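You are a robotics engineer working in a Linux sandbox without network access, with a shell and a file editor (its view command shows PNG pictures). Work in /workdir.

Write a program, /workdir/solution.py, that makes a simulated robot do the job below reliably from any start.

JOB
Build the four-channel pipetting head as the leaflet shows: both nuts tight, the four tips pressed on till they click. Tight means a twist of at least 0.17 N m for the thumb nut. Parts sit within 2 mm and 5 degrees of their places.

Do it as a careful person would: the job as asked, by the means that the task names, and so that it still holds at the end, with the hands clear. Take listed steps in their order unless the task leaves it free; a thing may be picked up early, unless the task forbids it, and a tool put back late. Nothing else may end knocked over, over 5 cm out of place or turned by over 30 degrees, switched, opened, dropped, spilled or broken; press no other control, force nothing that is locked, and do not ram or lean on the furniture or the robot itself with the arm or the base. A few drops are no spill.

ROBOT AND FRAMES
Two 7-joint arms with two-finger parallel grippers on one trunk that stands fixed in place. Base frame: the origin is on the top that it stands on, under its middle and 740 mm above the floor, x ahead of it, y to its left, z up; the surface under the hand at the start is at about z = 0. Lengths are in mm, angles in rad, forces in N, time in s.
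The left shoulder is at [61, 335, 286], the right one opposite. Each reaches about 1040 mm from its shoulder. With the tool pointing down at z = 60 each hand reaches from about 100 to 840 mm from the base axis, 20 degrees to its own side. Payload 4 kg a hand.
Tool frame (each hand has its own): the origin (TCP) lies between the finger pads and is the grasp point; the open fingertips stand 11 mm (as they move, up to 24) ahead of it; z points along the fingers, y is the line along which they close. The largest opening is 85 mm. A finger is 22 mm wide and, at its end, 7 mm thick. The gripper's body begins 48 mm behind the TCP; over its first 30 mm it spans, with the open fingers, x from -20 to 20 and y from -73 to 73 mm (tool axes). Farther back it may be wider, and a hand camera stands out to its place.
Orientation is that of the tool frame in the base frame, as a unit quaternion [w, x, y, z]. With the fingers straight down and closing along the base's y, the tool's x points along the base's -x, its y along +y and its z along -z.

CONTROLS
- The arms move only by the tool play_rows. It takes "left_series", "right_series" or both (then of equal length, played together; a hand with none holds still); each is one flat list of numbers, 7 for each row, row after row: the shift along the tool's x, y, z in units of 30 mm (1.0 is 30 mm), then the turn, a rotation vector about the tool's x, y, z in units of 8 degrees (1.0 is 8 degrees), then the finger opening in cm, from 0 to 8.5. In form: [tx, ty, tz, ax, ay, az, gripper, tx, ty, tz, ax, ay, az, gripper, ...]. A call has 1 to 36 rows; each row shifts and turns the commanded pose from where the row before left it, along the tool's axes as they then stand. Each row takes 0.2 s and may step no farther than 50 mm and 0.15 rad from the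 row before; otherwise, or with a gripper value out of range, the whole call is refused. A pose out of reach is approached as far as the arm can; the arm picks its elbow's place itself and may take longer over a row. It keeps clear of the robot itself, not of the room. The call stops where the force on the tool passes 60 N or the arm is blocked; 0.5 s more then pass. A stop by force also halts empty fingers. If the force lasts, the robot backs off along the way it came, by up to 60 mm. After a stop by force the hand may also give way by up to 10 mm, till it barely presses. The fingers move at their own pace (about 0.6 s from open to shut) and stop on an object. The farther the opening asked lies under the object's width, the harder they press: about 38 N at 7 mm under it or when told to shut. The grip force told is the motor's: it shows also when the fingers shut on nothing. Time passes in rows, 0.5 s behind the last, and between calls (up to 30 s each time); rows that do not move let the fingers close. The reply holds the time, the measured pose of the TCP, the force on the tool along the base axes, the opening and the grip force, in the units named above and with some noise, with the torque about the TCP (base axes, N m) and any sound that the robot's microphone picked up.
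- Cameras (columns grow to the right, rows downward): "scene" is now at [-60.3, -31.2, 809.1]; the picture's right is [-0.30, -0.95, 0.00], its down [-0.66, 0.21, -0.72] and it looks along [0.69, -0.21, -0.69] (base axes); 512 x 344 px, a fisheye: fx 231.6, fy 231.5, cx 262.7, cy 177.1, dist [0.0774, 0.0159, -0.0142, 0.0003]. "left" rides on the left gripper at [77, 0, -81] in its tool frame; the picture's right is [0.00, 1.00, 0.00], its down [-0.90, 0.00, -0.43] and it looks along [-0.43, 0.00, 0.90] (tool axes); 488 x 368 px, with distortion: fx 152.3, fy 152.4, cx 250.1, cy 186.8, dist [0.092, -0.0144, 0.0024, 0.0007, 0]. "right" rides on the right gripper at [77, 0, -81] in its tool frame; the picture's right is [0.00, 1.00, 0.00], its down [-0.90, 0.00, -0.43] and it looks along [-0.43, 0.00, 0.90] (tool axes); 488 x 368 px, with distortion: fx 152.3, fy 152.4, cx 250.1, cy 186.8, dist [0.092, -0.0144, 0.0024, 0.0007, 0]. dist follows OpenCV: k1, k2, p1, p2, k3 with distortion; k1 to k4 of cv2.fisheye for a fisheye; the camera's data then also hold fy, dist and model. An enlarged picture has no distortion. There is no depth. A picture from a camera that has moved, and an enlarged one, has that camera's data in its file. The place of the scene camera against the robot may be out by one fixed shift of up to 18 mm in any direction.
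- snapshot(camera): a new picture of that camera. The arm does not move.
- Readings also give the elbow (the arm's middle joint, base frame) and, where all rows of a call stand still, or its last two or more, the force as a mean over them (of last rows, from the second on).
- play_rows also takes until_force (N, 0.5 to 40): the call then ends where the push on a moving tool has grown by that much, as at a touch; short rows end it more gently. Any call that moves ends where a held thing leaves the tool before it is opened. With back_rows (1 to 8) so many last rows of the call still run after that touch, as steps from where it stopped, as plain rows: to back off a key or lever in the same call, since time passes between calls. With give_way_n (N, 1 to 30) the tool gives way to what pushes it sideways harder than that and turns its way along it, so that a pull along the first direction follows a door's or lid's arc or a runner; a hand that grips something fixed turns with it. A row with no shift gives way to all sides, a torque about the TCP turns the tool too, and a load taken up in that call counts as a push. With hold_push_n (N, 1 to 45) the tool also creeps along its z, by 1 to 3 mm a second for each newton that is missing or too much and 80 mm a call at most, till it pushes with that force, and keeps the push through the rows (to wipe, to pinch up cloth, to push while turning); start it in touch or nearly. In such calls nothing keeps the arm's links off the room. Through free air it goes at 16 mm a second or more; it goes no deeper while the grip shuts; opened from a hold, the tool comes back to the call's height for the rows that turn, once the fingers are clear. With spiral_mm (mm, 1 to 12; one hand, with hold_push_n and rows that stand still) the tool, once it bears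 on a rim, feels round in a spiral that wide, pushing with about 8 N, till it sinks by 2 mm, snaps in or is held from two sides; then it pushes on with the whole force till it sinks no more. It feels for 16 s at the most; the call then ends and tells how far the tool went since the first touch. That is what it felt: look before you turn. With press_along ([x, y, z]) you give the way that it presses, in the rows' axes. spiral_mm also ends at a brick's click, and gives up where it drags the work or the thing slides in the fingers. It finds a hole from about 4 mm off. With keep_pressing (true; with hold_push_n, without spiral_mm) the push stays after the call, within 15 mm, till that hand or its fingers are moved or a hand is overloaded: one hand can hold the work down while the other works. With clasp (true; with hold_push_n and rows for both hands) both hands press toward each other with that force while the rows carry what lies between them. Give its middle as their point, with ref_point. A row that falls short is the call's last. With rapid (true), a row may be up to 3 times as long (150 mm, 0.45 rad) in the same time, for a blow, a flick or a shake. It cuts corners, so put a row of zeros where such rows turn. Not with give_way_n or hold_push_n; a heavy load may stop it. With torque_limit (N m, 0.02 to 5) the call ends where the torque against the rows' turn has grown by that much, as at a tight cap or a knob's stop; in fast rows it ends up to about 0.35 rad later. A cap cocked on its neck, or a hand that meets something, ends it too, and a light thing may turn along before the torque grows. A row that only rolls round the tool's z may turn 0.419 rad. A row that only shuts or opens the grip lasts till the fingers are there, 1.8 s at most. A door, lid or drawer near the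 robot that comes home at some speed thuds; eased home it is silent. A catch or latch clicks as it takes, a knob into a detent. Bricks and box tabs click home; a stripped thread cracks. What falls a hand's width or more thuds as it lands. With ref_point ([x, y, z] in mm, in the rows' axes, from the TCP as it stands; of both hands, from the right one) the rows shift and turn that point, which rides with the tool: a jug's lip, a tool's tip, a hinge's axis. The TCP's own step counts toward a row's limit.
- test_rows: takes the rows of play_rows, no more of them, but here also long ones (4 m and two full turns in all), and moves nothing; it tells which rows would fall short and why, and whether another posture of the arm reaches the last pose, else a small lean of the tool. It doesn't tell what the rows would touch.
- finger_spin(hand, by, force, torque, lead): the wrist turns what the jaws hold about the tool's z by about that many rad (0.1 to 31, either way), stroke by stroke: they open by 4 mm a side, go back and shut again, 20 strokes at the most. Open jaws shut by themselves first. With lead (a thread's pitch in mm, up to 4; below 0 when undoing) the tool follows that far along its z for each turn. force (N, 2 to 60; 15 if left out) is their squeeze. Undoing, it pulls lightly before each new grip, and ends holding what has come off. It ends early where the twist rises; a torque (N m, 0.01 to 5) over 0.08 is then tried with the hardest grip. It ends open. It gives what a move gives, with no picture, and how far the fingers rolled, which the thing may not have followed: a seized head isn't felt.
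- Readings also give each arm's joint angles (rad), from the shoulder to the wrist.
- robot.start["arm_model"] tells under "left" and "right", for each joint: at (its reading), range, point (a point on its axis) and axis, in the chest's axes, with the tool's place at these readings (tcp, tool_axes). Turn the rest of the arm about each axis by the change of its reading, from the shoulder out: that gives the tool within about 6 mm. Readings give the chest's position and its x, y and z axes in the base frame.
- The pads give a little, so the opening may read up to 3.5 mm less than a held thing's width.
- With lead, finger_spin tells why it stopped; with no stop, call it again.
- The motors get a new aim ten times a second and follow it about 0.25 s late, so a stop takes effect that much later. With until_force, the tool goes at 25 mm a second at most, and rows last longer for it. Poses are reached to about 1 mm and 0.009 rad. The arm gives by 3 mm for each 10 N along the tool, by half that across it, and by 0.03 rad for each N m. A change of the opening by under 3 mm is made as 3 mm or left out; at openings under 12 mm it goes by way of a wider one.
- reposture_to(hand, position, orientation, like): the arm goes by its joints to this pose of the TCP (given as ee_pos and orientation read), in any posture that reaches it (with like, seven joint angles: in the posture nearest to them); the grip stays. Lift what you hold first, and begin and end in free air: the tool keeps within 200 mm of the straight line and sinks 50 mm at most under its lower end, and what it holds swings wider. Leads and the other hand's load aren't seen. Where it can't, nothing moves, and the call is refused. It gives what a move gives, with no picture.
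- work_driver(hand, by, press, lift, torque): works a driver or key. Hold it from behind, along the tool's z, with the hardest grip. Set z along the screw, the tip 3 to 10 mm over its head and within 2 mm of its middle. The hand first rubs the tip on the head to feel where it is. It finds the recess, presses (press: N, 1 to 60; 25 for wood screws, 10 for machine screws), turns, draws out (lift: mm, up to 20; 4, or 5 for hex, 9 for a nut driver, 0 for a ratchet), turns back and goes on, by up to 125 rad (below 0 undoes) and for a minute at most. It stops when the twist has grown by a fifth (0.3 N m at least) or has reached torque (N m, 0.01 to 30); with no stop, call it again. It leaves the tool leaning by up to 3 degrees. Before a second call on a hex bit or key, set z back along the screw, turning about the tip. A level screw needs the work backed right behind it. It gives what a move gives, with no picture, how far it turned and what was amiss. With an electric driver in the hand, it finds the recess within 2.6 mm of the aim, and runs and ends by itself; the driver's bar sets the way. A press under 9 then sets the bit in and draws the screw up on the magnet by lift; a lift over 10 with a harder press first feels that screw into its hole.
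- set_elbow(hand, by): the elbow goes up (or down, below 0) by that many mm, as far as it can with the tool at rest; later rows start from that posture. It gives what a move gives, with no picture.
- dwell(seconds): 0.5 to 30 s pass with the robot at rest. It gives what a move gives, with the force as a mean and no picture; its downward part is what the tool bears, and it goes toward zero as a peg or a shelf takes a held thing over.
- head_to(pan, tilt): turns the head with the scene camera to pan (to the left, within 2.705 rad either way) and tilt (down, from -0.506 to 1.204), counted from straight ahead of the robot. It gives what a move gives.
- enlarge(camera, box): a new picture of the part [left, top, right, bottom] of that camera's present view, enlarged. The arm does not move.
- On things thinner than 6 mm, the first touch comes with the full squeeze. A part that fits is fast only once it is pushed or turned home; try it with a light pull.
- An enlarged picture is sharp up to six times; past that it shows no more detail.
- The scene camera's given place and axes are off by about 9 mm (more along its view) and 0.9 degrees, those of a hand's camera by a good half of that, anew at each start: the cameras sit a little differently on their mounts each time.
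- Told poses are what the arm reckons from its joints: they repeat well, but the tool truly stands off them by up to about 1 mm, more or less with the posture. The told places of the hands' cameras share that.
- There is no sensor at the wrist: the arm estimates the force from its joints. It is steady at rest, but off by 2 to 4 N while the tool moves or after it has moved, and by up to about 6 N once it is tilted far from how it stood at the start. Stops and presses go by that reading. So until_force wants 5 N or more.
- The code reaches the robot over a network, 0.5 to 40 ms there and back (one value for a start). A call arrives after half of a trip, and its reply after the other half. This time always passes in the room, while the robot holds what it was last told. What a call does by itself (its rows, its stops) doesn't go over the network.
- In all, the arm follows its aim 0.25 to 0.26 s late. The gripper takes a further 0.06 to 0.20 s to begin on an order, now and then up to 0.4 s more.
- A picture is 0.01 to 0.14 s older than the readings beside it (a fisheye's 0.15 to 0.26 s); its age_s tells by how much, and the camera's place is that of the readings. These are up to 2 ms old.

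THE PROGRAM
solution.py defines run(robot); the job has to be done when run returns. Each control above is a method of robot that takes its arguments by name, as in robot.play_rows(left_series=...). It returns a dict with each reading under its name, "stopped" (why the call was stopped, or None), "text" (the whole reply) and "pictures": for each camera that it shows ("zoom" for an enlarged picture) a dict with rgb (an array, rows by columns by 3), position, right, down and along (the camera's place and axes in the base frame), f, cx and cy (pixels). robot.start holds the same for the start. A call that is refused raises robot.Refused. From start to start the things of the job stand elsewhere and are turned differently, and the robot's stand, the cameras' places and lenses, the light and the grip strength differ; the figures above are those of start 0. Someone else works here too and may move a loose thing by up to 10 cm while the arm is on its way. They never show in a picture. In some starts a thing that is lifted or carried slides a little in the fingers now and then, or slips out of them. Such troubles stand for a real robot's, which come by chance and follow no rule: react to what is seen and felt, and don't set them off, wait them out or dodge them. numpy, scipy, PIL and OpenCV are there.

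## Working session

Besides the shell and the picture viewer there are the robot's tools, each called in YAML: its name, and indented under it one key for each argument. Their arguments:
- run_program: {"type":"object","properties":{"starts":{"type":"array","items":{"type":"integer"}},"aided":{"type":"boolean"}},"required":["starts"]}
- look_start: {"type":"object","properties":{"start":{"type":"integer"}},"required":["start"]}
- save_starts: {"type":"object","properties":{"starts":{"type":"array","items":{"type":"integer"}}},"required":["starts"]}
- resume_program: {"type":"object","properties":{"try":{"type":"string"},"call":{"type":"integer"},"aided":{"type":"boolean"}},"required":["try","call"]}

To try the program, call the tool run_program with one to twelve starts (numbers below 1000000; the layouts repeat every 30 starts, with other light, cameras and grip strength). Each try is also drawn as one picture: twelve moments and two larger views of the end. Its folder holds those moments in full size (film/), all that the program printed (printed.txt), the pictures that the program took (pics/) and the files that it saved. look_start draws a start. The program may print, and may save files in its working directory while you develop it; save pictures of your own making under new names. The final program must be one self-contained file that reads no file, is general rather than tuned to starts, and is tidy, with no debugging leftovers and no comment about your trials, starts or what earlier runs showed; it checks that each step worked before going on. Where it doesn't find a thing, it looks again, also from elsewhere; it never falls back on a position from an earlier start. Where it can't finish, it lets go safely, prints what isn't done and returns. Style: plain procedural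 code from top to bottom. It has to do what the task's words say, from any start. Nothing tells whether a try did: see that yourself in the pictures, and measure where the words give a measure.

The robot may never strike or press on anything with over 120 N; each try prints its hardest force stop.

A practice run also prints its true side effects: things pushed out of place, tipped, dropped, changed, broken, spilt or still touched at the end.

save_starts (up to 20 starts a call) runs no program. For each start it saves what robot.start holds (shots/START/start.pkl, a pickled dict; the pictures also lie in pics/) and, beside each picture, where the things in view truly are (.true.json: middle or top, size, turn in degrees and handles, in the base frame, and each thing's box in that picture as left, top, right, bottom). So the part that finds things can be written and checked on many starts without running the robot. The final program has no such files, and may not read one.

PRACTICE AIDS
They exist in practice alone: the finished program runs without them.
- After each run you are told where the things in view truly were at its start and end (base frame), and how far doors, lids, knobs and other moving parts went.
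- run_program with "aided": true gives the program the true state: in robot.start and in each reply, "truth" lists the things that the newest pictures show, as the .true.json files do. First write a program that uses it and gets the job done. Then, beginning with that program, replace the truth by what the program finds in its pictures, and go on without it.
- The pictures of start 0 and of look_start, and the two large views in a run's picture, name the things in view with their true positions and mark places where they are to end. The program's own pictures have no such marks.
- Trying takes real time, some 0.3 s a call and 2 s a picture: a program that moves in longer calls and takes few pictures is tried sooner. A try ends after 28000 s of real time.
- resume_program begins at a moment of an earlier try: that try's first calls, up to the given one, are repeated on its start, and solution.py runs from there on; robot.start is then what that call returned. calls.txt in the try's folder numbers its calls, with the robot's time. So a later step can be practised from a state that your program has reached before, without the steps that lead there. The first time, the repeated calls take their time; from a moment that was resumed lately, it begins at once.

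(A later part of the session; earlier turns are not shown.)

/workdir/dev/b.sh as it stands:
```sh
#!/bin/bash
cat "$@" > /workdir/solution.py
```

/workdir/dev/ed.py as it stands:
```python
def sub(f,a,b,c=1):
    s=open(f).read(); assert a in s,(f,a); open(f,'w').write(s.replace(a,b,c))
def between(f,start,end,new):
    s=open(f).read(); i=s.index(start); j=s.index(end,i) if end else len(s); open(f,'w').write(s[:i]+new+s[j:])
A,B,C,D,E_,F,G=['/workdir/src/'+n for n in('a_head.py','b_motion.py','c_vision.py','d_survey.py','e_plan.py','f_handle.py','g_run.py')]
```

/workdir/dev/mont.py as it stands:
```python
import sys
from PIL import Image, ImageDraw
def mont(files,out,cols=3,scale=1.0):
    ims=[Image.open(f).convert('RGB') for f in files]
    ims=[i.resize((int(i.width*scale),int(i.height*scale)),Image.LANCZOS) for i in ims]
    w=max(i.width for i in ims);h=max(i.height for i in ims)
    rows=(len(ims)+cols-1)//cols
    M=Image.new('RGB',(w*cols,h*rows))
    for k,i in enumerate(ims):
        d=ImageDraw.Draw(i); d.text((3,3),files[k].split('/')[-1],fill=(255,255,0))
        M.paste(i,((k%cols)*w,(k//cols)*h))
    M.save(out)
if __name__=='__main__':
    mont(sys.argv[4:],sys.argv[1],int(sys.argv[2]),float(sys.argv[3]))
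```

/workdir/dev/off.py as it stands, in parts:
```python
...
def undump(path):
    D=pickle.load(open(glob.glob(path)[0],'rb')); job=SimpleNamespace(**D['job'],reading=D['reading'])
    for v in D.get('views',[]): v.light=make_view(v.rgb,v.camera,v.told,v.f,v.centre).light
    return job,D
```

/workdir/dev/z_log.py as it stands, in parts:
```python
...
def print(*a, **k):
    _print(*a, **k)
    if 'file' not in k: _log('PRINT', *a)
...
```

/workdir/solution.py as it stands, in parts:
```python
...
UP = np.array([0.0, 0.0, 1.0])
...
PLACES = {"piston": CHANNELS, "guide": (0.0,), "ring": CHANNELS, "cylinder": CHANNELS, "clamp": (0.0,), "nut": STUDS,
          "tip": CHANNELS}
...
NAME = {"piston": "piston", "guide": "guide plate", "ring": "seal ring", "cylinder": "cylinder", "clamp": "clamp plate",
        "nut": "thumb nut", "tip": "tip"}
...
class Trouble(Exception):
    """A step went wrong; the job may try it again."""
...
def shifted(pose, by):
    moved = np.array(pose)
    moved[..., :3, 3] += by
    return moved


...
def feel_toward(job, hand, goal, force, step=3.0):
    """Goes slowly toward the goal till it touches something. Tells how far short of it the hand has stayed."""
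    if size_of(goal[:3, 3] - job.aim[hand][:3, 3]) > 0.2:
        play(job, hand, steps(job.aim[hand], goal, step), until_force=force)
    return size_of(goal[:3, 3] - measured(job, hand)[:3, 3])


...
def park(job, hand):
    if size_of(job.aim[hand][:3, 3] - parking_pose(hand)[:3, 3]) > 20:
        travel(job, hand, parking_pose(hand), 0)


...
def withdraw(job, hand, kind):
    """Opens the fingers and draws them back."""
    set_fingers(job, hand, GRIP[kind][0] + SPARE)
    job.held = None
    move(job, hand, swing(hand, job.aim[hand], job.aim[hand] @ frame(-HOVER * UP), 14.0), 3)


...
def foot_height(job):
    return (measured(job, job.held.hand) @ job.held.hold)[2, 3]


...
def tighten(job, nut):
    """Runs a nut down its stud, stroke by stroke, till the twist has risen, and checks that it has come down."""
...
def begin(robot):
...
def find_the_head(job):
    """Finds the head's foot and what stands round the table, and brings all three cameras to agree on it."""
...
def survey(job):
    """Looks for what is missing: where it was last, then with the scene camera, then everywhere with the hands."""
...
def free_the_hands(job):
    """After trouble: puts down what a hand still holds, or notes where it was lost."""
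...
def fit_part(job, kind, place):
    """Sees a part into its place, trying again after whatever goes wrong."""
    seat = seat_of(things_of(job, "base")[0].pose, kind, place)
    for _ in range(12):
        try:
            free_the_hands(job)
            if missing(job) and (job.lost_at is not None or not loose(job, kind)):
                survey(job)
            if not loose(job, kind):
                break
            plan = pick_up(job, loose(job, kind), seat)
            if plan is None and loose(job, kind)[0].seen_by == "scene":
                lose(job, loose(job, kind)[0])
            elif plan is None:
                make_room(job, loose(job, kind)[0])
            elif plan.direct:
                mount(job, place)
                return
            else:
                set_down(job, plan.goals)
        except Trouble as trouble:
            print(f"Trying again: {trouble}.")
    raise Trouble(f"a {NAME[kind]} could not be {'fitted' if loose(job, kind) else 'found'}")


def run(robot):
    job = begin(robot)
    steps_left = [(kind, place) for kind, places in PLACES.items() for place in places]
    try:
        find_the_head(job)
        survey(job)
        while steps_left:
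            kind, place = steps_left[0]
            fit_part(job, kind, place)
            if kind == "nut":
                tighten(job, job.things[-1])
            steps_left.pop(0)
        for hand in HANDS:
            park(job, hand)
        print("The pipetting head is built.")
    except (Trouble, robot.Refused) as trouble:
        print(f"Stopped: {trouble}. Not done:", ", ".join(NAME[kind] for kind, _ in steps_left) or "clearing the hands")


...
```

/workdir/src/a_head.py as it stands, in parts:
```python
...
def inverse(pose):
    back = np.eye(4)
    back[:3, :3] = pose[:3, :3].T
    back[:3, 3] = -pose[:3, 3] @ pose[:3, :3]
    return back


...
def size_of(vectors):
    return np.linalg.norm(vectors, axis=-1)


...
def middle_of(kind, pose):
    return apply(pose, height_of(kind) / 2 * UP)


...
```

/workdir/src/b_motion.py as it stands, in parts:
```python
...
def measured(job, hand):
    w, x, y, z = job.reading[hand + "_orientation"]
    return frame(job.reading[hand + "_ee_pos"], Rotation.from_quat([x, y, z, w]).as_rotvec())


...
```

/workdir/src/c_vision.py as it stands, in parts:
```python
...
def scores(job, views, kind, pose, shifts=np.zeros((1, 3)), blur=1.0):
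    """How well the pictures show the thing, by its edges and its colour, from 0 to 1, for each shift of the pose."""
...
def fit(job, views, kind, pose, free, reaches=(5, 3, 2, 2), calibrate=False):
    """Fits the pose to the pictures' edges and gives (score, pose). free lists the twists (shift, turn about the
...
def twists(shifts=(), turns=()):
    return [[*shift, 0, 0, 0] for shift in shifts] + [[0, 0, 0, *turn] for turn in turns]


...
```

```bash
cd /workdir && python3 - <<'E'
exec(open('dev/ed.py').read())
sub(G,'''        except Trouble as trouble:
            print(f"Trying again: {trouble}.")
    raise Trouble(f"a {NAME[kind]} could''','''        except (Trouble, job.robot.Refused) as trouble:
            print(f"Trying again: {trouble}.")
    raise Trouble(f"a {NAME[kind]} could''')
between(G,'def run(robot)',None,'''def clear_the_hands(job):
    """Puts down what is still held, if need be straight under the hand, and parks both arms."""
    errors = (Trouble, job.robot.Refused)
    with suppress(*errors):
        free_the_hands(job)
    if job.held:
        with suppress(*errors):
            feel_toward(job, job.held.hand, shifted(job.aim[job.held.hand], -foot_height(job) * UP), 9)
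            withdraw(job, job.held.hand, job.held.kind)
    for hand in job.parking:
        with suppress(*errors):
            park(job, hand)


def run(robot):
    job = begin(robot)
    steps_left = [(kind, place) for kind, places in PLACES.items() for place in places]
    try:
        find_the_head(job)
        survey(job)
        while steps_left:
            kind, place = steps_left[0]
            fit_part(job, kind, place)
            if kind == "nut":
                tighten(job, job.things[-1])
            steps_left.pop(0)
        print("The pipetting head is built.")
    except (Trouble, robot.Refused) as trouble:
        print(f"Stopped: {trouble}. Not done:", ", ".join(NAME[kind] for kind, _ in steps_left))
    clear_the_hands(job)
''')
E
dev/b.sh src/*.py dev/z_log.py; python3 -c "import ast;ast.parse(open('/workdir/solution.py').read())"
```

```text
(no output)
```

run_program:
  starts: [0,7,47,1]
  aided: true

```text
start 0: the program ran to its end; ended at 663 s after 418 calls; force stops 0; side effects: none; picture: runs/018_start0/film.png
truly, at the start (base frame, mm): piston middle [291.0, 253.0, 46.0], turned 83.0 degrees; seal ring middle [282.0, 45.0, 8.0], turned -56.0 degrees; cylinder middle [255.0, -422.0, 32.0], turned -51.0 degrees; piston middle [286.0, 211.0, 46.0], turned 83.0 degrees; seal ring middle [447.0, -59.0, 5.0], turned 108.0 degrees; cylinder middle [418.0, -157.0, 32.0], turned -79.0 degrees; piston middle [281.0, 169.0, 46.0], turned 83.0 degrees; cylinder middle [228.0, -55.0, 32.0], turned -164.0 degrees; piston middle [276.0, 128.0, 46.0], turned 83.0 degrees; seal ring middle [484.0, 47.0, 5.0], turned -108.0 degrees; cylinder middle [456.0, -173.0, 32.0], turned -114.0 degrees; guide plate middle [469.0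, 223.0, 18.0], turned -128.0 degrees; clamp plate middle [516.0, 186.0, 18.0], turned -128.0 degrees; pipette tip middle [341.0, -235.0, 54.0], turned 95.0 degrees; pipette tip middle [345.0, -277.0, 54.0], turned 95.0 degrees; pipette tip middle [349.0, -319.0, 54.0], turned 95.0 degrees
truly, at the end (base frame, mm): piston middle [330.0, -4.0, 62.0], turned 71.0 degrees; seal ring middle [282.0, 45.0, 8.0], turned -56.0 degrees; cylinder middle [255.0, -422.0, 32.0], turned -51.0 degrees; piston middle [451.0, -25.0, 6.0], turned 37.0 degrees; seal ring middle [505.0, -470.0, 5.0], turned 108.0 degrees; cylinder middle [418.0, -157.0, 32.0], turned -79.0 degrees; piston middle [330.0, -31.0, 62.0], turned -157.0 degrees; cylinder middle [228.0, -55.0, 32.0], turned -164.0 degrees; piston middle [330.0, -58.0, 62.0], turned 79.0 degrees; seal ring middle [480.0, 31.0, 5.0], turned -109.0 degrees; cylinder middle [456.0, -173.0, 32.0], turned -114.0 degrees; guide plate middle [469.0, 223.0, 18.0], turned -128.0 degrees; clamp plate middle [516.0, 186.0, 18.0], turned -128.0 degrees; pipette tip middle [341.0, -235.0, 54.0], turned 95.0 degrees; pipette tip middle [345.0, -277.0, 54.0], turned 95.0 degrees; pipette tip middle [349.0, -319.0, 54.0], turned 95.0 degrees
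Trying again: the piston does not go in.
Trying again: the fingers did not get round the seal ring.
Trying again: the fingers did not get round the seal ring.
Trying again: the fingers did not get round the seal ring.
Trying again: the fingers did not get round the seal ring.
Trying again: the fingers did not get round the seal ring.
Stopped: a piston could not be fitted. Not done: piston, guide plate, seal ring, seal ring, seal ring, seal ring, cylinder, cylinder, cylinder, cylinder, clamp plate, thumb nut, thumb nut, tip, tip, tip, tip

start 7: the program ran to its end; ended at 1109 s after 456 calls; force stops 0; side effects: none; picture: runs/018_start7/film.png
truly, at the start (base frame, mm): cylinder middle [331.0, -212.0, 32.0], turned 43.0 degrees; piston middle [163.0, 45.0, 46.0], turned 78.0 degrees; seal ring middle [376.0, -38.0, 5.0], turned 83.0 degrees; cylinder middle [373.0, -212.0, 32.0], turned -128.0 degrees; piston middle [154.0, 4.0, 46.0], turned 78.0 degrees; cylinder middle [282.0, -104.0, 32.0], turned 147.0 degrees; piston middle [145.0, -37.0, 46.0], turned 78.0 degrees; seal ring middle [322.0, -143.0, 5.0], turned 130.0 degrees; cylinder middle [375.0, -328.0, 32.0], turned -80.0 degrees; guide plate middle [304.0, 87.0, 18.0], turned -55.0 degrees; clamp plate middle [354.0, 121.0, 18.0], turned -55.0 degrees; pipette tip middle [272.0, -356.0, 54.0], turned 77.0 degrees; pipette tip middle [262.0, -396.0, 54.0], turned 77.0 degrees; pipette tip middle [252.0, -437.0, 54.0], turned 77.0 degrees; pipette tip middle [242.0, -478.0, 54.0], turned 77.0 degrees; thumb nut middle [329.0, -47.0, 7.0], turned 70.0 degrees
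truly, at the end (base frame, mm): cylinder middle [230.0, -131.0, 111.0], turned -36.0 degrees; seal ring middle [230.0, -104.0, 75.0], turned 127.0 degrees; cylinder middle [230.0, -159.0, 111.0], turned -127.0 degrees; cylinder middle [231.0, -104.0, 111.0], turned 46.0 degrees; seal ring middle [230.0, -131.0, 75.0], turned 107.0 degrees; cylinder middle [230.0, -185.0, 111.0], turned -135.0 degrees; guide plate middle [230.0, -145.0, 66.0], turned -90.0 degrees; clamp plate middle [230.0, -145.0, 124.0], turned 90.0 degrees; pipette tip middle [262.0, -396.0, 54.0], turned 77.0 degrees; pipette tip middle [252.0, -437.0, 54.0], turned 77.0 degrees; pipette tip middle [242.0, -478.0, 54.0], turned 77.0 degrees; thumb nut middle [230.0, -67.0, 134.0], turned 48.0 degrees; thumb nut middle [332.0, -319.0, 7.0], turned 78.0 degrees
Trying again: the right hand did not get to [ 505. -447.  810.] (out of reach).
Trying again: the left hand did not get to [  62. -214.  140.] (out of reach).
Stopped: the thumb nut does not come tight. Not done: thumb nut, thumb nut, tip, tip, tip, tip

start 47: the program ran to its end; ended at 115 s after 51 calls; force stops 0; side effects: none; picture: runs/018_start47/film.png
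truly, at the start (base frame, mm): cylinder middle [216.0, -141.0, 32.0], turned 84.0 degrees; seal ring middle [336.0, -55.0, 5.0], turned -100.0 degrees; cylinder middle [634.0, -352.0, 32.0], turned 153.0 degrees; cylinder middle [600.0, -231.0, 32.0], turned 121.0 degrees; piston middle [212.0, 17.0, 46.0], turned 140.0 degrees; seal ring middle [307.0, 6.0, 5.0], turned 97.0 degrees; cylinder middle [294.0, -405.0, 8.0], turned 146.0 degrees; guide plate middle [269.0, 138.0, 18.0], turned -55.0 degrees; clamp plate middle [318.0, 173.0, 18.0], turned -55.0 degrees; pipette tip middle [330.0, -292.0, 54.0], turned 146.0 degrees; pipette tip middle [365.0, -315.0, 54.0], turned 146.0 degrees; pipette tip middle [400.0, -338.0, 54.0], turned 146.0 degrees; pipette tip middle [435.0, -362.0, 54.0], turned 146.0 degrees; thumb nut middle [173.0, -233.0, 7.0], turned -113.0 degrees; leaflet middle [621.0, -8.0, 133.0], turned -45.0 degrees; peg board middle [369.0, -347.0, 12.0], turned -34.0 degrees
truly, at the end (base frame, mm): cylinder middle [216.0, -141.0, 32.0], turned 84.0 degrees; seal ring middle [336.0, -55.0, 5.0], turned -100.0 degrees; cylinder middle [634.0, -352.0, 32.0], turned 153.0 degrees; seal ring middle [159.0, -106.0, 5.0], turned 30.0 degrees; cylinder middle [600.0, -231.0, 32.0], turned 121.0 degrees; seal ring middle [307.0, 6.0, 5.0], turned 97.0 degrees; cylinder middle [294.0, -405.0, 8.0], turned 146.0 degrees; guide plate middle [269.0, 138.0, 18.0], turned -55.0 degrees; clamp plate middle [318.0, 173.0, 18.0], turned -55.0 degrees; pipette tip middle [330.0, -292.0, 54.0], turned 146.0 degrees; pipette tip middle [365.0, -315.0, 54.0], turned 146.0 degrees; pipette tip middle [400.0, -338.0, 54.0], turned 146.0 degrees; pipette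 tip middle [435.0, -362.0, 54.0], turned 146.0 degrees
Stopped: the right camera does not show the head's foot. Not done: piston, piston, piston, piston, guide plate, seal ring, seal ring, seal ring, seal ring, cylinder, cylinder, cylinder, cylinder, clamp plate, thumb nut, thumb nut, tip, tip, tip, tip

start 1: the program ran to its end; ended at 540 s after 286 calls; force stops 0; side effects: none; picture: runs/018_start1/film.png
truly, at the start (base frame, mm): piston middle [274.0, 328.0, 46.0], turned 66.0 degrees; seal ring middle [634.0, 213.0, 5.0], turned 39.0 degrees; cylinder middle [449.0, 67.0, 32.0], turned 113.0 degrees; piston middle [257.0, 290.0, 46.0], turned 66.0 degrees; seal ring middle [383.0, 108.0, 8.0], turned 59.0 degrees; cylinder middle [333.0, 180.0, 32.0], turned -85.0 degrees; piston middle [240.0, 251.0, 46.0], turned 66.0 degrees; seal ring middle [530.0, 268.0, 5.0], turned 129.0 degrees; cylinder middle [392.0, -243.0, 32.0], turned -113.0 degrees; piston middle [224.0, 213.0, 46.0], turned 66.0 degrees; seal ring middle [417.0, 15.0, 5.0], turned 130.0 degrees; cylinder middle [487.0, -136.0, 32.0], turned -96.0 degrees; guide plate middle [394.0, 301.0, 18.0], turned -115.0 degrees; clamp plate middle [449.0, 275.0, 18.0], turned -115.0 degrees; pipette tip middle [327.0, -119.0, 54.0], turned 85.0 degrees; pipette tip middle [323.0, -161.0, 54.0], turned 85.0 degrees
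truly, at the end (base frame, mm): piston middle [330.0, 96.0, 62.0], turned 91.0 degrees; seal ring middle [330.0, 96.0, 75.0], turned -152.0 degrees; cylinder middle [449.0, 67.0, 32.0], turned 113.0 degrees; piston middle [330.0, 69.0, 62.0], turned 67.0 degrees; seal ring middle [555.0, 254.0, 5.0], turned 35.0 degrees; cylinder middle [333.0, 180.0, 32.0], turned -85.0 degrees; piston middle [330.0, 42.0, 62.0], turned 68.0 degrees; seal ring middle [330.0, 69.0, 75.0], turned 118.0 degrees; piston middle [330.0, 15.0, 62.0], turned 67.0 degrees; seal ring middle [330.0, 42.0, 75.0], turned 162.0 degrees; cylinder middle [487.0, -136.0, 32.0], turned -96.0 degrees; guide plate middle [330.0, 55.0, 66.0], turned 90.0 degrees; clamp plate middle [428.0, -21.0, 4.0], turned -123.0 degrees; thumb nut middle [498.0, -77.0, 7.0], turned -161.0 degrees
Trying again: the seal ring cannot be gripped.
Trying again: the seal ring cannot be gripped.
Trying again: the seal ring cannot be gripped.
Trying again: the seal ring cannot be gripped.
Trying again: the seal ring cannot be gripped.
Trying again: the seal ring cannot be gripped.
Trying again: the seal ring cannot be gripped.
Trying again: the seal ring cannot be gripped.
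Trying again: the seal ring cannot be gripped.
Trying again: the seal ring cannot be gripped.
Stopped: a seal ring could not be fitted. Not done: seal ring, cylinder, cylinder, cylinder, cylinder, clamp plate, thumb nut, thumb nut, tip, tip, tip, tip
```

```bash
cd /workdir; sed -i 's/stopped in row \([0-9]*\) (\([a-z]*\) hand): the force on the tool changed by as much as was asked.*got/touch/' runs/018*/log.txt; cut -c1-210 runs/018_start0/log.txt | head -90
```

```text
   1.1 c2     reposture_to left clock: 9.1 [0.312, 0.044, -0.164, 1.58, 0.007, 1.517, -0.003] [354.2, 179.3, 380.1] [0.01, -0.08, 0.07]
  13.9 c5     reposture_to right clock: 22.1 [-0.127, 0.054, -0.375, 1.573, 0.024, 1.52, -0.017] [381.9, -256.0, 380.0] [-0.35, 0.04, -0.12]
  67.5 c36 calib left 0.79 [329.61 -43.05   0.  ] -1.5757 [  0.29   0.74 -10.63] [-8.14 -2.23 -1.24] 001_calib.jpg
  67.5 c37     set_elbow left clock: 69.8 [0.742, 0.581, -0.279, 1.686, 0.195, 0.902, 1.922] [339.5, -44.1, 135.1] [-0.23, 0.1, 0.14]
  98.3 c46     set_elbow right clock: 101.1 [0.499, 0.288, -0.377, 1.696, 0.112, 1.169, 1.977] [341.3, -44.0, 260.4] [-0.25, 0.13, -0.04]
 114.4 c52 calib right 0.78 [331.91 -44.46   0.  ] -1.5671 [2.18 0.18 0.13] [-6.52  8.18  2.08] 002_calib.jpg
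 121.6 c68 update scene gone [] missing [] 003_upd.jpg
 161.1 c74 locate piston right 0.56 [287.46 211.22   4.  ] tilt 0.00 moved [ 0.88 -0.66  0.  ] TRUE d=[ 1.46  0.22 -0.5 ] tilt 0 004_loc.jpg
 161.1 c75 grasp piston right hold [ 0.   0.  82.2] lean -0.00 tilt 0.00 roll 0.08 strain 0.00
 165.6 c77   feel 9 off [0.24 0.18 0.5 ] F [1.3, 0.8, -0.8] 
 174.3 c82   held 0.44 0.56 d [ 7.04  1.22 -7.51] dlean 0.218 open 8.0 TRUE d=[ 0.7   0.29 -1.1 ] tilt 0 005_held.jpg
 174.3 c82   SLID [ 7.04 -0.   -7.51] 0.218
 182.3 c85   held 0.40 0.46 d [-4.54 -1.29  4.67] dlean -0.166 open 8.0 TRUE d=[-0.42  1.12  5.52] tilt 13 006_held.jpg
 183.7 c87     play_rows stopped: touch
 184.8 c87   feel 9 off [ 0.64 -0.26 17.68] F [1.0, 0.3, 1.1] foot 35.2
 186.2 c89   held 0.46 0.49 d [-0.24 -1.09  1.36] dlean -0.022 open 8.0 TRUE d=[0.02 1.2  6.2 ] tilt 13 007_held.jpg
 187.4 c91     play_rows stopped: touch
 188.6 c91   feel 9 off [-0.46 -0.06 17.68] F [1.5, 0.5, 1.4] foot 35.2
 189.9 c93   held 0.49 0.51 d [-0.4  -0.94  1.46] dlean -0.024 open 8.0 TRUE d=[0.28 1.21 5.8 ] tilt 13 008_held.jpg
 191.1 c95     play_rows stopped: touch
 192.3 c95   feel 9 off [ 0.37 -0.69 17.58] F [1.1, 0.6, 1.3] foot 35.1
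 193.6 c97   held 0.48 0.48 d [-0.75 -0.61  1.18] dlean -0.036 open 8.0 TRUE d=[-0.06  1.17  5.48] tilt 13 009_held.jpg
 194.8 c99     play_rows stopped: touch
 195.9 c99   feel 9 off [ 0.01  0.14 17.78] F [0.3, 0.6, 0.1] foot 35.2
 197.2 c101   held 0.47 0.48 d [-0.59 -0.99  1.29] dlean -0.029 open 8.0 TRUE d=[-0.23  1.18  5.66] tilt 12 010_held.jpg
 198.4 c103     play_rows stopped: touch
 199.5 c103   feel 9 off [ 0.28  0.17 17.88] F [0.9, 0.1, 1.3] foot 35.4
 200.9 c105   held 0.46 0.51 d [ 4.38 -1.35 -4.1 ] dlean 0.142 open 8.0 TRUE d=[0.12 0.73 5.89] tilt 12 011_held.jpg
 202.1 c107     play_rows stopped: touch
 203.2 c107   feel 9 off [-0.1   0.07 17.48] F [0.7, 0.4, 1.1] foot 35.0
 204.6 c109   held 0.46 0.51 d [ 8.27 -1.41 -6.81] dlean 0.248 open 8.0 TRUE d=[0.53 0.85 5.34] tilt 13 012_held.jpg
 205.8 c111     play_rows stopped: touch
 207.0 c111   feel 9 off [-0.44  0.44 17.28] F [0.8, 0.1, -0.3] foot 34.8
 208.3 c113   held 0.48 0.52 d [ 5.44 -1.32 -4.57] dlean 0.166 open 8.0 TRUE d=[0.21 0.91 5.18] tilt 13 013_held.jpg
 209.5 c115     play_rows stopped: touch
 210.6 c115   feel 9 off [ 0.2  -0.79 17.28] F [0.8, 0.4, 1.3] foot 34.8
 211.9 c117   held 0.51 0.49 d [-0.49 -0.73  0.17] dlean -0.010 open 8.0 TRUE d=[0.21 1.31 5.28] tilt 13 014_held.jpg
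 213.2 c119     play_rows stopped: touch
 214.3 c119   feel 9 off [ 0.15 -0.01 17.88] F [0.5, 0.2, 2.1] foot 35.4
 215.7 c121   held 0.47 0.49 d [-5.01 -0.57  4.28] dlean -0.163 open 8.0 TRUE d=[0.83 0.73 5.17] tilt 13 015_held.jpg
 216.9 c123     play_rows stopped: touch
 218.1 c123   feel 9 off [ 0.65 -0.12 17.98] F [0.9, 0.3, 0.9] foot 35.5
 219.4 c125   held 0.46 0.49 d [-5.09 -0.84  4.19] dlean -0.165 open 8.0 TRUE d=[0.38 1.11 5.9 ] tilt 13 016_held.jpg
 220.6 c127     play_rows stopped: touch
 221.8 c127   feel 9 off [-0.07 -0.36 17.58] F [1.1, 0.7, 0.6] foot 35.1
 223.1 c129   held 0.45 0.47 d [-0.08 -1.07  0.82] dlean 0.002 open 8.0 TRUE d=[0.71 0.78 5.46] tilt 13 017_held.jpg
 224.3 c131     play_rows stopped: touch
 225.5 c131   feel 9 off [ 0.53  0.39 17.18] F [1.4, 0.6, -0.3] foot 34.7
 226.8 c133   held 0.41 0.48 d [  9.64  -1.38 -10.92] dlean 0.303 open 8.0 TRUE d=[-0.1   0.6   5.03] tilt 14 018_held.jpg
 228.0 c135     play_rows stopped: touch
 229.2 c135   feel 9 off [-0.07 -0.21 16.98] F [0.1, 0.5, -0.6] foot 34.5
 230.5 c137   held 0.46 0.54 d [ 4.8 -1.3 -4.5] dlean 0.169 open 8.0 TRUE d=[0.6  1.04 5.59] tilt 14 019_held.jpg
 231.7 c139     play_rows stopped: touch
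 232.9 c139   feel 9 off [ 0.24 -0.36 17.28] F [0.6, 1.3, 1.1] foot 34.8
 234.2 c141   held 0.46 0.49 d [-6.33 -0.9   4.52] dlean -0.197 open 8.0 TRUE d=[0.65 0.61 5.15] tilt 14 020_held.jpg
 234.2 c141 PRINT Trying again: the piston does not go in.
 239.4 c145   held 0.40 0.50 d [-6.94 -0.85  4.8 ] dlean -0.196 open 8.0 TRUE d=[0.62 0.88 5.04] tilt 13 021_held.jpg
 240.8 c147     play_rows stopped: touch
 242.8 c147   feel 8 off [0.24 0.42 6.28] F [0.5, 1.4, 1.8] foot 5.5
 246.4 c149 set_down piston [431.32   6.22   0.04] 0.01
 252.3 c155 locate piston right 0.63 [291.93 253.54   4.  ] tilt 0.00 moved [-0.62  0.63  0.  ] TRUE d=[ 0.93  0.54 -0.5 ] tilt 0 022_loc.jpg
 252.3 c156 grasp piston right hold [ 0.   0.  82.2] lean -0.00 tilt 0.00 roll -1.90 strain 0.20
 256.8 c158   feel 9 off [ 0.07 -0.24  0.7 ] F [0.5, 1.9, -0.2] 
 265.7 c163   held 0.50 0.53 d [-0.19 -0.96 -0.15] dlean -0.005 open 8.0 TRUE d=[0.74 0.01 0.4 ] tilt 0 023_held.jpg
 268.8 c165   feel 9 off [-0.57 -0.07  2.5 ] F [-1.1, 0.0, 5.1] foot 20.0
 272.9 c168 seated piston 0.62 [ 0.44 -0.15 -0.05] TRUE d=[ 1.76  0.04 -0.5 ] tilt 0 024_seat.jpg real 496
 278.9 c174 locate piston right 0.63 [281.93 169.91   4.  ] tilt 0.00 moved [ 0.19 -0.25  0.  ] TRUE d=[ 0.93  0.91 -0.5 ] tilt 0 025_loc.jpg
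 278.9 c175 grasp piston right hold [ 0.   0.  82.2] lean -0.00 tilt 0.00 roll -1.67 strain 0.00
 283.3 c177   feel 9 off [0.67 0.29 0.1 ] F [0.4, 1.4, -0.4] 
 294.5 c182   held 0.29 0.38 d [33.5   0.82 -7.88] dlean 0.498 open 8.0 TRUE d=[0.7 1.6 0.3] tilt 0 026_held.jpg
 294.5 c182   SLID [33.5   0.   -7.88] 0.498
 304.6 c186   held 0.23 0.47 d [-34.83  -1.15   7.76] dlean -0.505 open 8.0 TRUE d=[  3.1  -13.5   -4.75] tilt 29 027_held.jpg
 304.6 c186   SLID [-34.83  -0.     7.76] -0.505
 314.8 c190   held 0.33 0.37 d [ 0.89  1.23 -0.98] dlean 0.058 open 8.0 TRUE d=[ 0.4   0.22 -0.19] tilt 0 028_held.jpg
 317.9 c192   feel 9 off [ 0.15 -0.16  2.61] F [-2.0, 1.3, 7.1] foot 20.1
 322.0 c195 seated piston 0.44 [ 0.38 -0.52  0.1 ] TRUE d=[ 1.86  0.04 -0.5 ] tilt 0 029_seat.jpg real 582
 327.6 c201 locate piston right 0.63 [277.56 127.4    4.  ] tilt 0.00 moved [ 0.85 -0.19  0.  ] TRUE d=[ 1.56 -0.6  -0.5 ] tilt 0 030_loc.jpg
 327.6 c202 grasp piston right hold [ 0.   0.  82.2] lean -0.00 tilt 0.00 roll 0.52 strain 0.00
 332.1 c204   feel 9 off [ 0.34 -0.3   0.4 ] F [0.9, 0.9, 0.1] 
 340.4 c209   held 0.35 0.43 d [ 0.02  1.27 -0.12] dlean -0.003 open 7.6 TRUE d=[ 0.86 -0.03  0.1 ] tilt 0 031_held.jpg
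 343.6 c211   feel 9 off [-0.46 -0.54  2.3 ] F [-0.9, -1.0, 5.2] foot 19.8
 347.9 c214 seated piston 0.47 [ 0.19 -0.42  0.06] TRUE d=[ 1.96  0.04 -0.5 ] tilt 0 032_seat.jpg real 628
 352.8 c220 locate piston right 0.42 [420.94  22.12  -6.64] tilt 1.53 moved [ 10.96 -19.95 -46.46] TRUE d=[ -6.89  12.47 -10.92] tilt 93 033_loc.jpg
 352.8 c220   plan piston [420.94  22.12  -6.64] None 4s
 352.8 c220   plan ring [448.33 -58.07   0.  ] ('right', np.float64(1.8), False) 1s
 362.8 c226 locate ring right 0.78 [449.36 -58.37   0.  ] tilt 0.00 moved [ 1.04 -0.3   0.  ] TRUE d=[ 2.36  0.63 -0.5 ] tilt 0 034_loc.jpg
 362.8 c226   plan ring [449.36 -58.37   0.  ] ('right', np.float64(1.3), False) 1s
 362.8 c227 grasp ring right hold [ 0.   0.  25.5] lean -0.00 tilt 0.00 roll 0.37 strain 0.00
 364.7 c229     play_rows stopped: touch
 367.9 c229   feel 9 off [-0.06  0.27  6.2 ] F [0.8, 0.7, 0.6] 
```

```bash
cd /workdir && python3 dev/mont.py pics/m.jpg 4 0.8 runs/018_start0/dbg/{005,023,026,031}_held.jpg $(ls runs/018_start7/dbg/*_held.jpg | sed -n '5p;6p;10p;15p;16p')  $(ls runs/018_start1/dbg/*_held.jpg | sed -n '1p;5p;6p'); python3 -c "
from PIL import Image; print(Image.open('/workdir/pics/m.jpg').size)"; grep -h "held" runs/018_start7/log.txt | cut -c1-150
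```

```text
(1560, 891)
 173.7 c83   held 0.45 0.45 d [-0.2   0.2   0.06] dlean -0.003 open 8.1 TRUE d=[-0.5   1.44  0.2 ] tilt 0 005_held.jpg
 199.3 c102   held 0.43 0.44 d [-0.12  0.12 -0.21] dlean -0.004 open 8.1 TRUE d=[-0.52  1.73  0.2 ] tilt 0 008_held.jpg
 225.5 c121   held 0.46 0.49 d [0.55 0.54 0.04] dlean -0.003 open 8.1 TRUE d=[-0.2   2.39 -0.2 ] tilt 0 011_held.jpg
 252.4 c140   held 0.34 0.39 d [13.14  2.97 -1.67] dlean 0.194 open 8.1 TRUE d=[-0.3   2.05 -0.1 ] tilt 0 014_held.jpg
 278.9 c159   held 0.51 0.53 d [0.11 0.77 0.11] dlean 0.001 open 29.9 TRUE d=[ 0.15  1.6  -0.2 ] tilt 0 017_held.jpg
 313.4 c179   held 0.21 0.44 d [ 0.03  0.55 -1.75] dlean 0.026 open 15.2 TRUE d=[ 0.17  0.38 -0.4 ] tilt 1 020_held.jpg
 340.4 c198   held 0.39 0.41 d [ 1.26  0.62 -1.38] dlean 0.013 open 16.1 TRUE d=[-0.63  1.54 -0.3 ] tilt 0 023_held.jpg
 385.6 c220   held 0.20 0.69 d [-0.76 -1.49 -1.29] dlean 0.007 open 15.6 TRUE d=[-0.15 -1.87  0.2 ] tilt 0 026_held.jpg
 389.8 c224   held 0.43 0.64 d [-0.11 -1.36  0.28] dlean 0.019 open 15.6 TRUE d=[-0.17 -0.31  1.5 ] tilt 1 027_held.jpg
 450.1 c255   held 0.46 0.48 d [-0.91 -0.64  0.11] dlean 0.007 open 15.6 TRUE d=[ 0.65  1.06 -0.21] tilt 0 030_held.jpg
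 481.9 c274   held 0.35 0.38 d [-1.28  0.56 -0.51] dlean -0.020 open 15.6 TRUE d=[-0.37 -0.47  0.15] tilt 0 033_held.jpg
 513.6 c293   held 0.42 0.41 d [-0.55  0.65 -0.4 ] dlean -0.020 open 16.1 TRUE d=[-0.4   0.91  0.25] tilt 0 036_held.jpg
 540.8 c312   held 0.42 0.41 d [-0.57  0.74 -0.07] dlean -0.020 open 15.6 TRUE d=[-0.1   0.75 -0.25] tilt 0 039_held.jpg
 578.1 c332   held 0.33 0.47 d [-0.98 -1.29 -0.7 ] dlean -0.020 open 16.1 TRUE d=[ 0.15 -1.08 -0.15] tilt 0 042_held.jpg
 610.0 c352   held 0.55 0.71 d [-0.67  1.56 -0.25] dlean -0.002 open 29.9 TRUE d=[-0.25  1.26 -1.08] tilt 0 045_held.jpg
 614.3 c356   held 0.58 0.67 d [ 0.26  1.32 -0.21] dlean -0.004 open 29.9 TRUE d=[ 0.06  0.19 -0.94] tilt 0 046_held.jpg
 619.7 c360   held 0.42 0.70 d [-0.17  1.52 -0.32] dlean -0.129 open 29.9 TRUE d=[-0.43  0.01 -0.33] tilt 8 047_held.jpg
 624.3 c364   held 0.44 0.55 d [-0.02  1.55  0.13] dlean -0.008 open 29.9 TRUE d=[ 0.42  0.34 -0.73] tilt 1 048_held.jpg
 628.5 c368   held 0.51 0.54 d [0.2  1.2  0.03] dlean -0.006 open 29.9 TRUE d=[ 0.32  0.48 -0.35] tilt 1 049_held.jpg
 653.3 c387   held 0.46 0.65 d [-0.6   1.62  0.86] dlean 0.029 open 23.7 TRUE d=[ 0.61  0.32 -0.5 ] tilt 0 052_held.jpg
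 657.8 c391   held 0.44 0.64 d [-0.79  1.48 -0.33] dlean -0.048 open 23.2 TRUE d=[-0.21  0.25 -1.53] tilt 4 053_held.jpg
 662.0 c395   held 0.52 0.62 d [0.11 1.5  0.37] dlean 0.001 open 23.2 TRUE d=[ 0.62 -0.54 -0.76] tilt 2 054_held.jpg
 666.1 c399   held 0.40 0.62 d [-0.02  1.85 -0.05] dlean -0.009 open 23.2 TRUE d=[ 0.19 -0.18 -0.77] tilt 2 055_held.jpg
 670.2 c403   held 0.45 0.61 d [-0.09  1.7   0.19] dlean -0.013 open 23.2 TRUE d=[ 0.32 -0.63 -0.62] tilt 3 056_held.jpg
 674.4 c407   held 0.45 0.60 d [-0.13  1.71 -0.07] dlean -0.005 open 23.2 TRUE d=[ 0.16 -0.07 -1.43] tilt 2 057_held.jpg
```

View /workdir/pics/m.jpg

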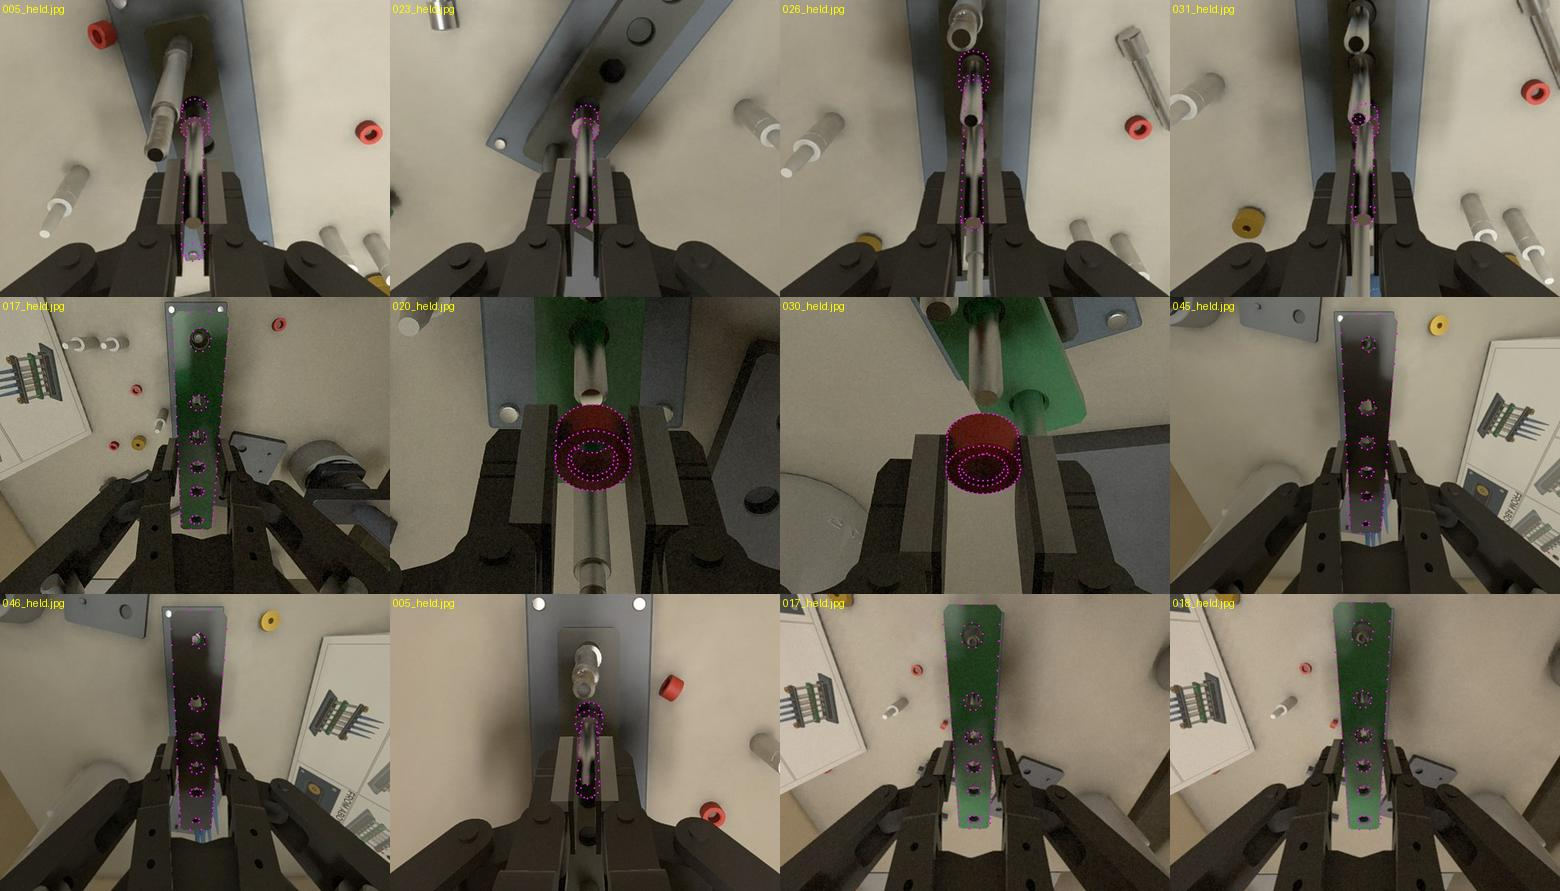

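```bash
cd /workdir && cat > dev/e4.py <<'E'
exec(open('/workdir/dev/off.py').read())
NM = {'piston': 'piston', 'ring': 'seal ring', 'cylinder': 'cylinder', 'guide': 'guide plate', 'clamp': 'clamp plate', 'tip': 'pipette tip', 'nut': 'thumb nut'}
for run in sys.argv[1:]:
  last=None
  for f in sorted(glob.glob(f'/workdir/runs/{run}/dbg/*_held.pkl')):
    job,D=undump(f);h=job.held;tool=measured(job,h.hand);v=D['views'][0]
    n=int(f.split('/')[-1][:3])
    if last==n-1: last=n; continue
    last=n
    ys=np.arange(-3,3.01,.2);sc=scores(job,[v],h.kind,tool@h.hold,np.outer(ys,tool[:3,1]))
    s,p=fit(job,[v],h.kind,shifted(tool@h.hold,ys[sc.argmax()]*tool[:3,1]),twists([tool[:3,0],tool[:3,1]]))
    m=middle_of(h.kind,tool@h.hold);t=min((t for t in D['truth'] if t['name']==NM[h.kind]),key=lambda t:size_of(m-t['centre']))
    print(run,n,h.hand,h.kind,'%.2f'%s,'seen-hold',(inverse(tool)@p-h.hold)[:2,3],'true-hold world',(t['centre']-m)[:2],'tool y',tool[:2,1],'q',np.array(job.reading[h.hand+'_joint angles'])[[0,2,6]])
E
python3 dev/e4.py 018_start0 018_start7 018_start1; grep -h calib runs/018*/log.txt
```

```text
018_start0 5 right piston 0.48 seen-hold [-0.53  1.16] true-hold world [-0.7  -0.29] tool y [ 0.98 -0.19] q [1.14 0.38 0.76]
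018_start0 23 right piston 0.53 seen-hold [-0.04 -0.96] true-hold world [-0.74 -0.01] tool y [-0.83 -0.56] q [ 1.46  0.88 -1.28]
018_start0 26 right piston 0.27 seen-hold [-0.02 -0.72] true-hold world [-0.7 -1.6] tool y [ 1. -0.] q [1.07 0.33 0.95]
018_start0 31 right piston 0.41 seen-hold [0.14 1.26] true-hold world [-0.86  0.03] tool y [1.   0.01] q [1.06 0.37 1.02]
018_start0 45 right ring 0.63 seen-hold [-0.52  1.54] true-hold world [-0.92 -0.56] tool y [ 0.83 -0.55] q [-0.32 -0.02  1.27]
018_start0 47 right ring 0.65 seen-hold [-0.66  1.35] true-hold world [-0.77 -0.95] tool y [ 0.83 -0.56] q [ 0.68 -0.04  0.24]
018_start0 49 right ring 0.28 seen-hold [-0.4   1.33] true-hold world [-1.65 -1.6 ] tool y [ 0.83 -0.56] q [ 0.69 -0.03  0.25]
018_start0 51 right ring 0.65 seen-hold [-0.88  1.37] true-hold world [-1.36 -1.39] tool y [ 0.83 -0.55] q [ 0.69 -0.03  0.26]
018_start0 53 right ring 0.67 seen-hold [-0.49  1.35] true-hold world [-1.34 -0.75] tool y [ 0.83 -0.56] q [ 0.69 -0.04  0.24]
018_start0 55 right ring 0.22 seen-hold [-0.29  1.4 ] true-hold world [-1.08 -2.13] tool y [ 0.83 -0.55] q [ 0.69 -0.03  0.25]
018_start0 57 right ring 0.63 seen-hold [-0.87  1.24] true-hold world [-0.81 -0.57] tool y [ 0.84 -0.55] q [ 0.69 -0.02  0.26]
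018_start7 5 left piston 0.45 seen-hold [-0.01  0.19] true-hold world [ 0.5  -1.44] tool y [-0.93 -0.37] q [ 0.87 -0.5  -0.34]
018_start7 8 left piston 0.44 seen-hold [-0.11  0.12] true-hold world [ 0.52 -1.73] tool y [-1.    0.01] q [ 0.85 -0.59 -0.02]
018_start7 11 left piston 0.47 seen-hold [0.66 0.51] true-hold world [ 0.2  -2.39] tool y [-1.    0.01] q [ 0.88 -0.61 -0.03]
018_start7 14 left piston 0.34 seen-hold [0.1  0.93] true-hold world [ 0.3  -2.05] tool y [-1.  0.] q [ 0.89 -0.67 -0.07]
018_start7 17 left guide 0.52 seen-hold [0.15 0.77] true-hold world [-0.15 -1.6 ] tool y [-1.    0.01] q [ 0.81 -0.72 -0.03]
018_start7 20 left ring 0.11 seen-hold [-0.12 -1.53] true-hold world [-0.17 -0.38] tool y [-1.    0.01] q [1.23 0.06 0.43]
018_start7 23 left ring 0.39 seen-hold [0.13 0.65] true-hold world [ 0.63 -1.54] tool y [-1.    0.01] q [1.24 0.04 0.39]
018_start7 26 right ring 0.16 seen-hold [0.2  0.04] true-hold world [0.15 1.87] tool y [-0.98 -0.2 ] q [ 0.64 -0.15 -2.19]
018_start7 30 left ring 0.49 seen-hold [-0.87 -0.64] true-hold world [-0.65 -1.06] tool y [ 0.92 -0.39] q [ 1.24  0.15 -2.03]
018_start7 33 left cylinder 0.37 seen-hold [-0.79  0.57] true-hold world [0.37 0.47] tool y [-1.  0.] q [ 0.92 -0.42  0.14]
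018_start7 36 left cylinder 0.40 seen-hold [0.05 0.7 ] true-hold world [ 0.4  -0.91] tool y [-1.    0.01] q [ 0.95 -0.42  0.13]
018_start7 39 left cylinder 0.41 seen-hold [0.25 0.78] true-hold world [ 0.1  -0.75] tool y [-1.    0.01] q [ 1.   -0.39  0.12]
018_start7 42 right cylinder 0.44 seen-hold [-0.57 -1.26] true-hold world [-0.15  1.08] tool y [-0.98 -0.2 ] q [ 0.74  0.04 -2.08]
018_start7 45 right clamp 0.70 seen-hold [-0.68  1.57] true-hold world [ 0.25 -1.26] tool y [1.   0.01] q [ 0.16 -0.7   0.66]
018_start7 52 right nut 0.55 seen-hold [-0.39  1.53] true-hold world [-0.61 -0.32] tool y [1. 0.] q [ 0.47 -0.63  0.36]
018_start1 5 right piston 0.38 seen-hold [-0.04  0.83] true-hold world [ 0.83 -0.28] tool y [1.   0.01] q [ 0.62 -0.42  0.52]
018_start1 8 right piston 0.42 seen-hold [0.47 0.22] true-hold world [-0.04 -0.7 ] tool y [1.   0.01] q [ 0.77 -0.33  0.39]
018_start1 11 right piston 0.40 seen-hold [0.4  0.32] true-hold world [ 0.5  -0.06] tool y [1. 0.] q [ 0.72 -0.33  0.42]
018_start1 14 right piston 0.45 seen-hold [0.63 0.33] true-hold world [ 0.62 -0.52] tool y [1.   0.01] q [ 0.67 -0.34  0.46]
018_start1 17 left guide 0.42 seen-hold [0.61 0.21] true-hold world [-0.6  -1.75] tool y [-1.  0.] q [ 0.32 -0.65  0.46]
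018_start1 23 left ring 0.67 seen-hold [0.27 0.11] true-hold world [ 0.4 -1.3] tool y [-0.98 -0.19] q [ 0.5  -0.47  0.22]
018_start1 27 left ring 0.62 seen-hold [0.06 0.22] true-hold world [ 0.04 -0.87] tool y [-1.    0.01] q [ 0.36 -0.55  0.5 ]
018_start1 30 left ring 0.59 seen-hold [-0.9  -0.15] true-hold world [0.2  0.28] tool y [-1.    0.01] q [ 0.44 -0.52  0.46]
018_start1 33 left ring 0.25 seen-hold [-0.11  1.89] true-hold world [-0.93 -2.45] tool y [-0.98  0.19] q [-0.75 -0.86  2.04]
018_start1 35 left clamp 0.52 seen-hold [-0.26 -0.45] true-hold world [ 0.06 -0.  ] tool y [-0.84  0.55] q [0.81 0.09 1.46]
  67.5 c36 calib left 0.79 [329.61 -43.05   0.  ] -1.5757 [  0.29   0.74 -10.63] [-8.14 -2.23 -1.24] 001_calib.jpg
 114.4 c52 calib right 0.78 [331.91 -44.46   0.  ] -1.5671 [2.18 0.18 0.13] [-6.52  8.18  2.08] 002_calib.jpg
  67.4 c36 calib left 0.68 [329.15  54.16   0.  ] -1.5810 [0.93 1.72 3.32] [10.15  8.87  3.81] 001_calib.jpg
 116.7 c54 calib right 0.79 [329.46  55.48   0.  ] -1.5655 [  2.56  -2.63 -13.47] [-2.93  4.05  1.35] 002_calib.jpg
  66.7 c36 calib left 0.74 [ 335.17 -151.88    0.  ] -0.7923 [ 2.71  0.39 11.54] [ 5.22 -0.61 -3.41] 001_calib.jpg
 107.4 c50 calib right 0.41 [ 338.47 -158.12    0.  ] -0.7795 [-3.31 -0.77 -0.32] [-6.67 -3.53 -1.19] 002_calib.jpg
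  69.3 c37 calib left 0.66 [ 229.83 -143.77    0.  ] -1.5782 [ -3.31  -1.88 -11.93] [-4.67 -3.79 -1.8 ] 001_calib.jpg
 112.3 c52 calib right 0.79 [ 231.96 -144.21    0.  ] -1.5658 [-4.11 -0.19 -5.26] [-1.95  1.8   0.11] 002_calib.jpg
```

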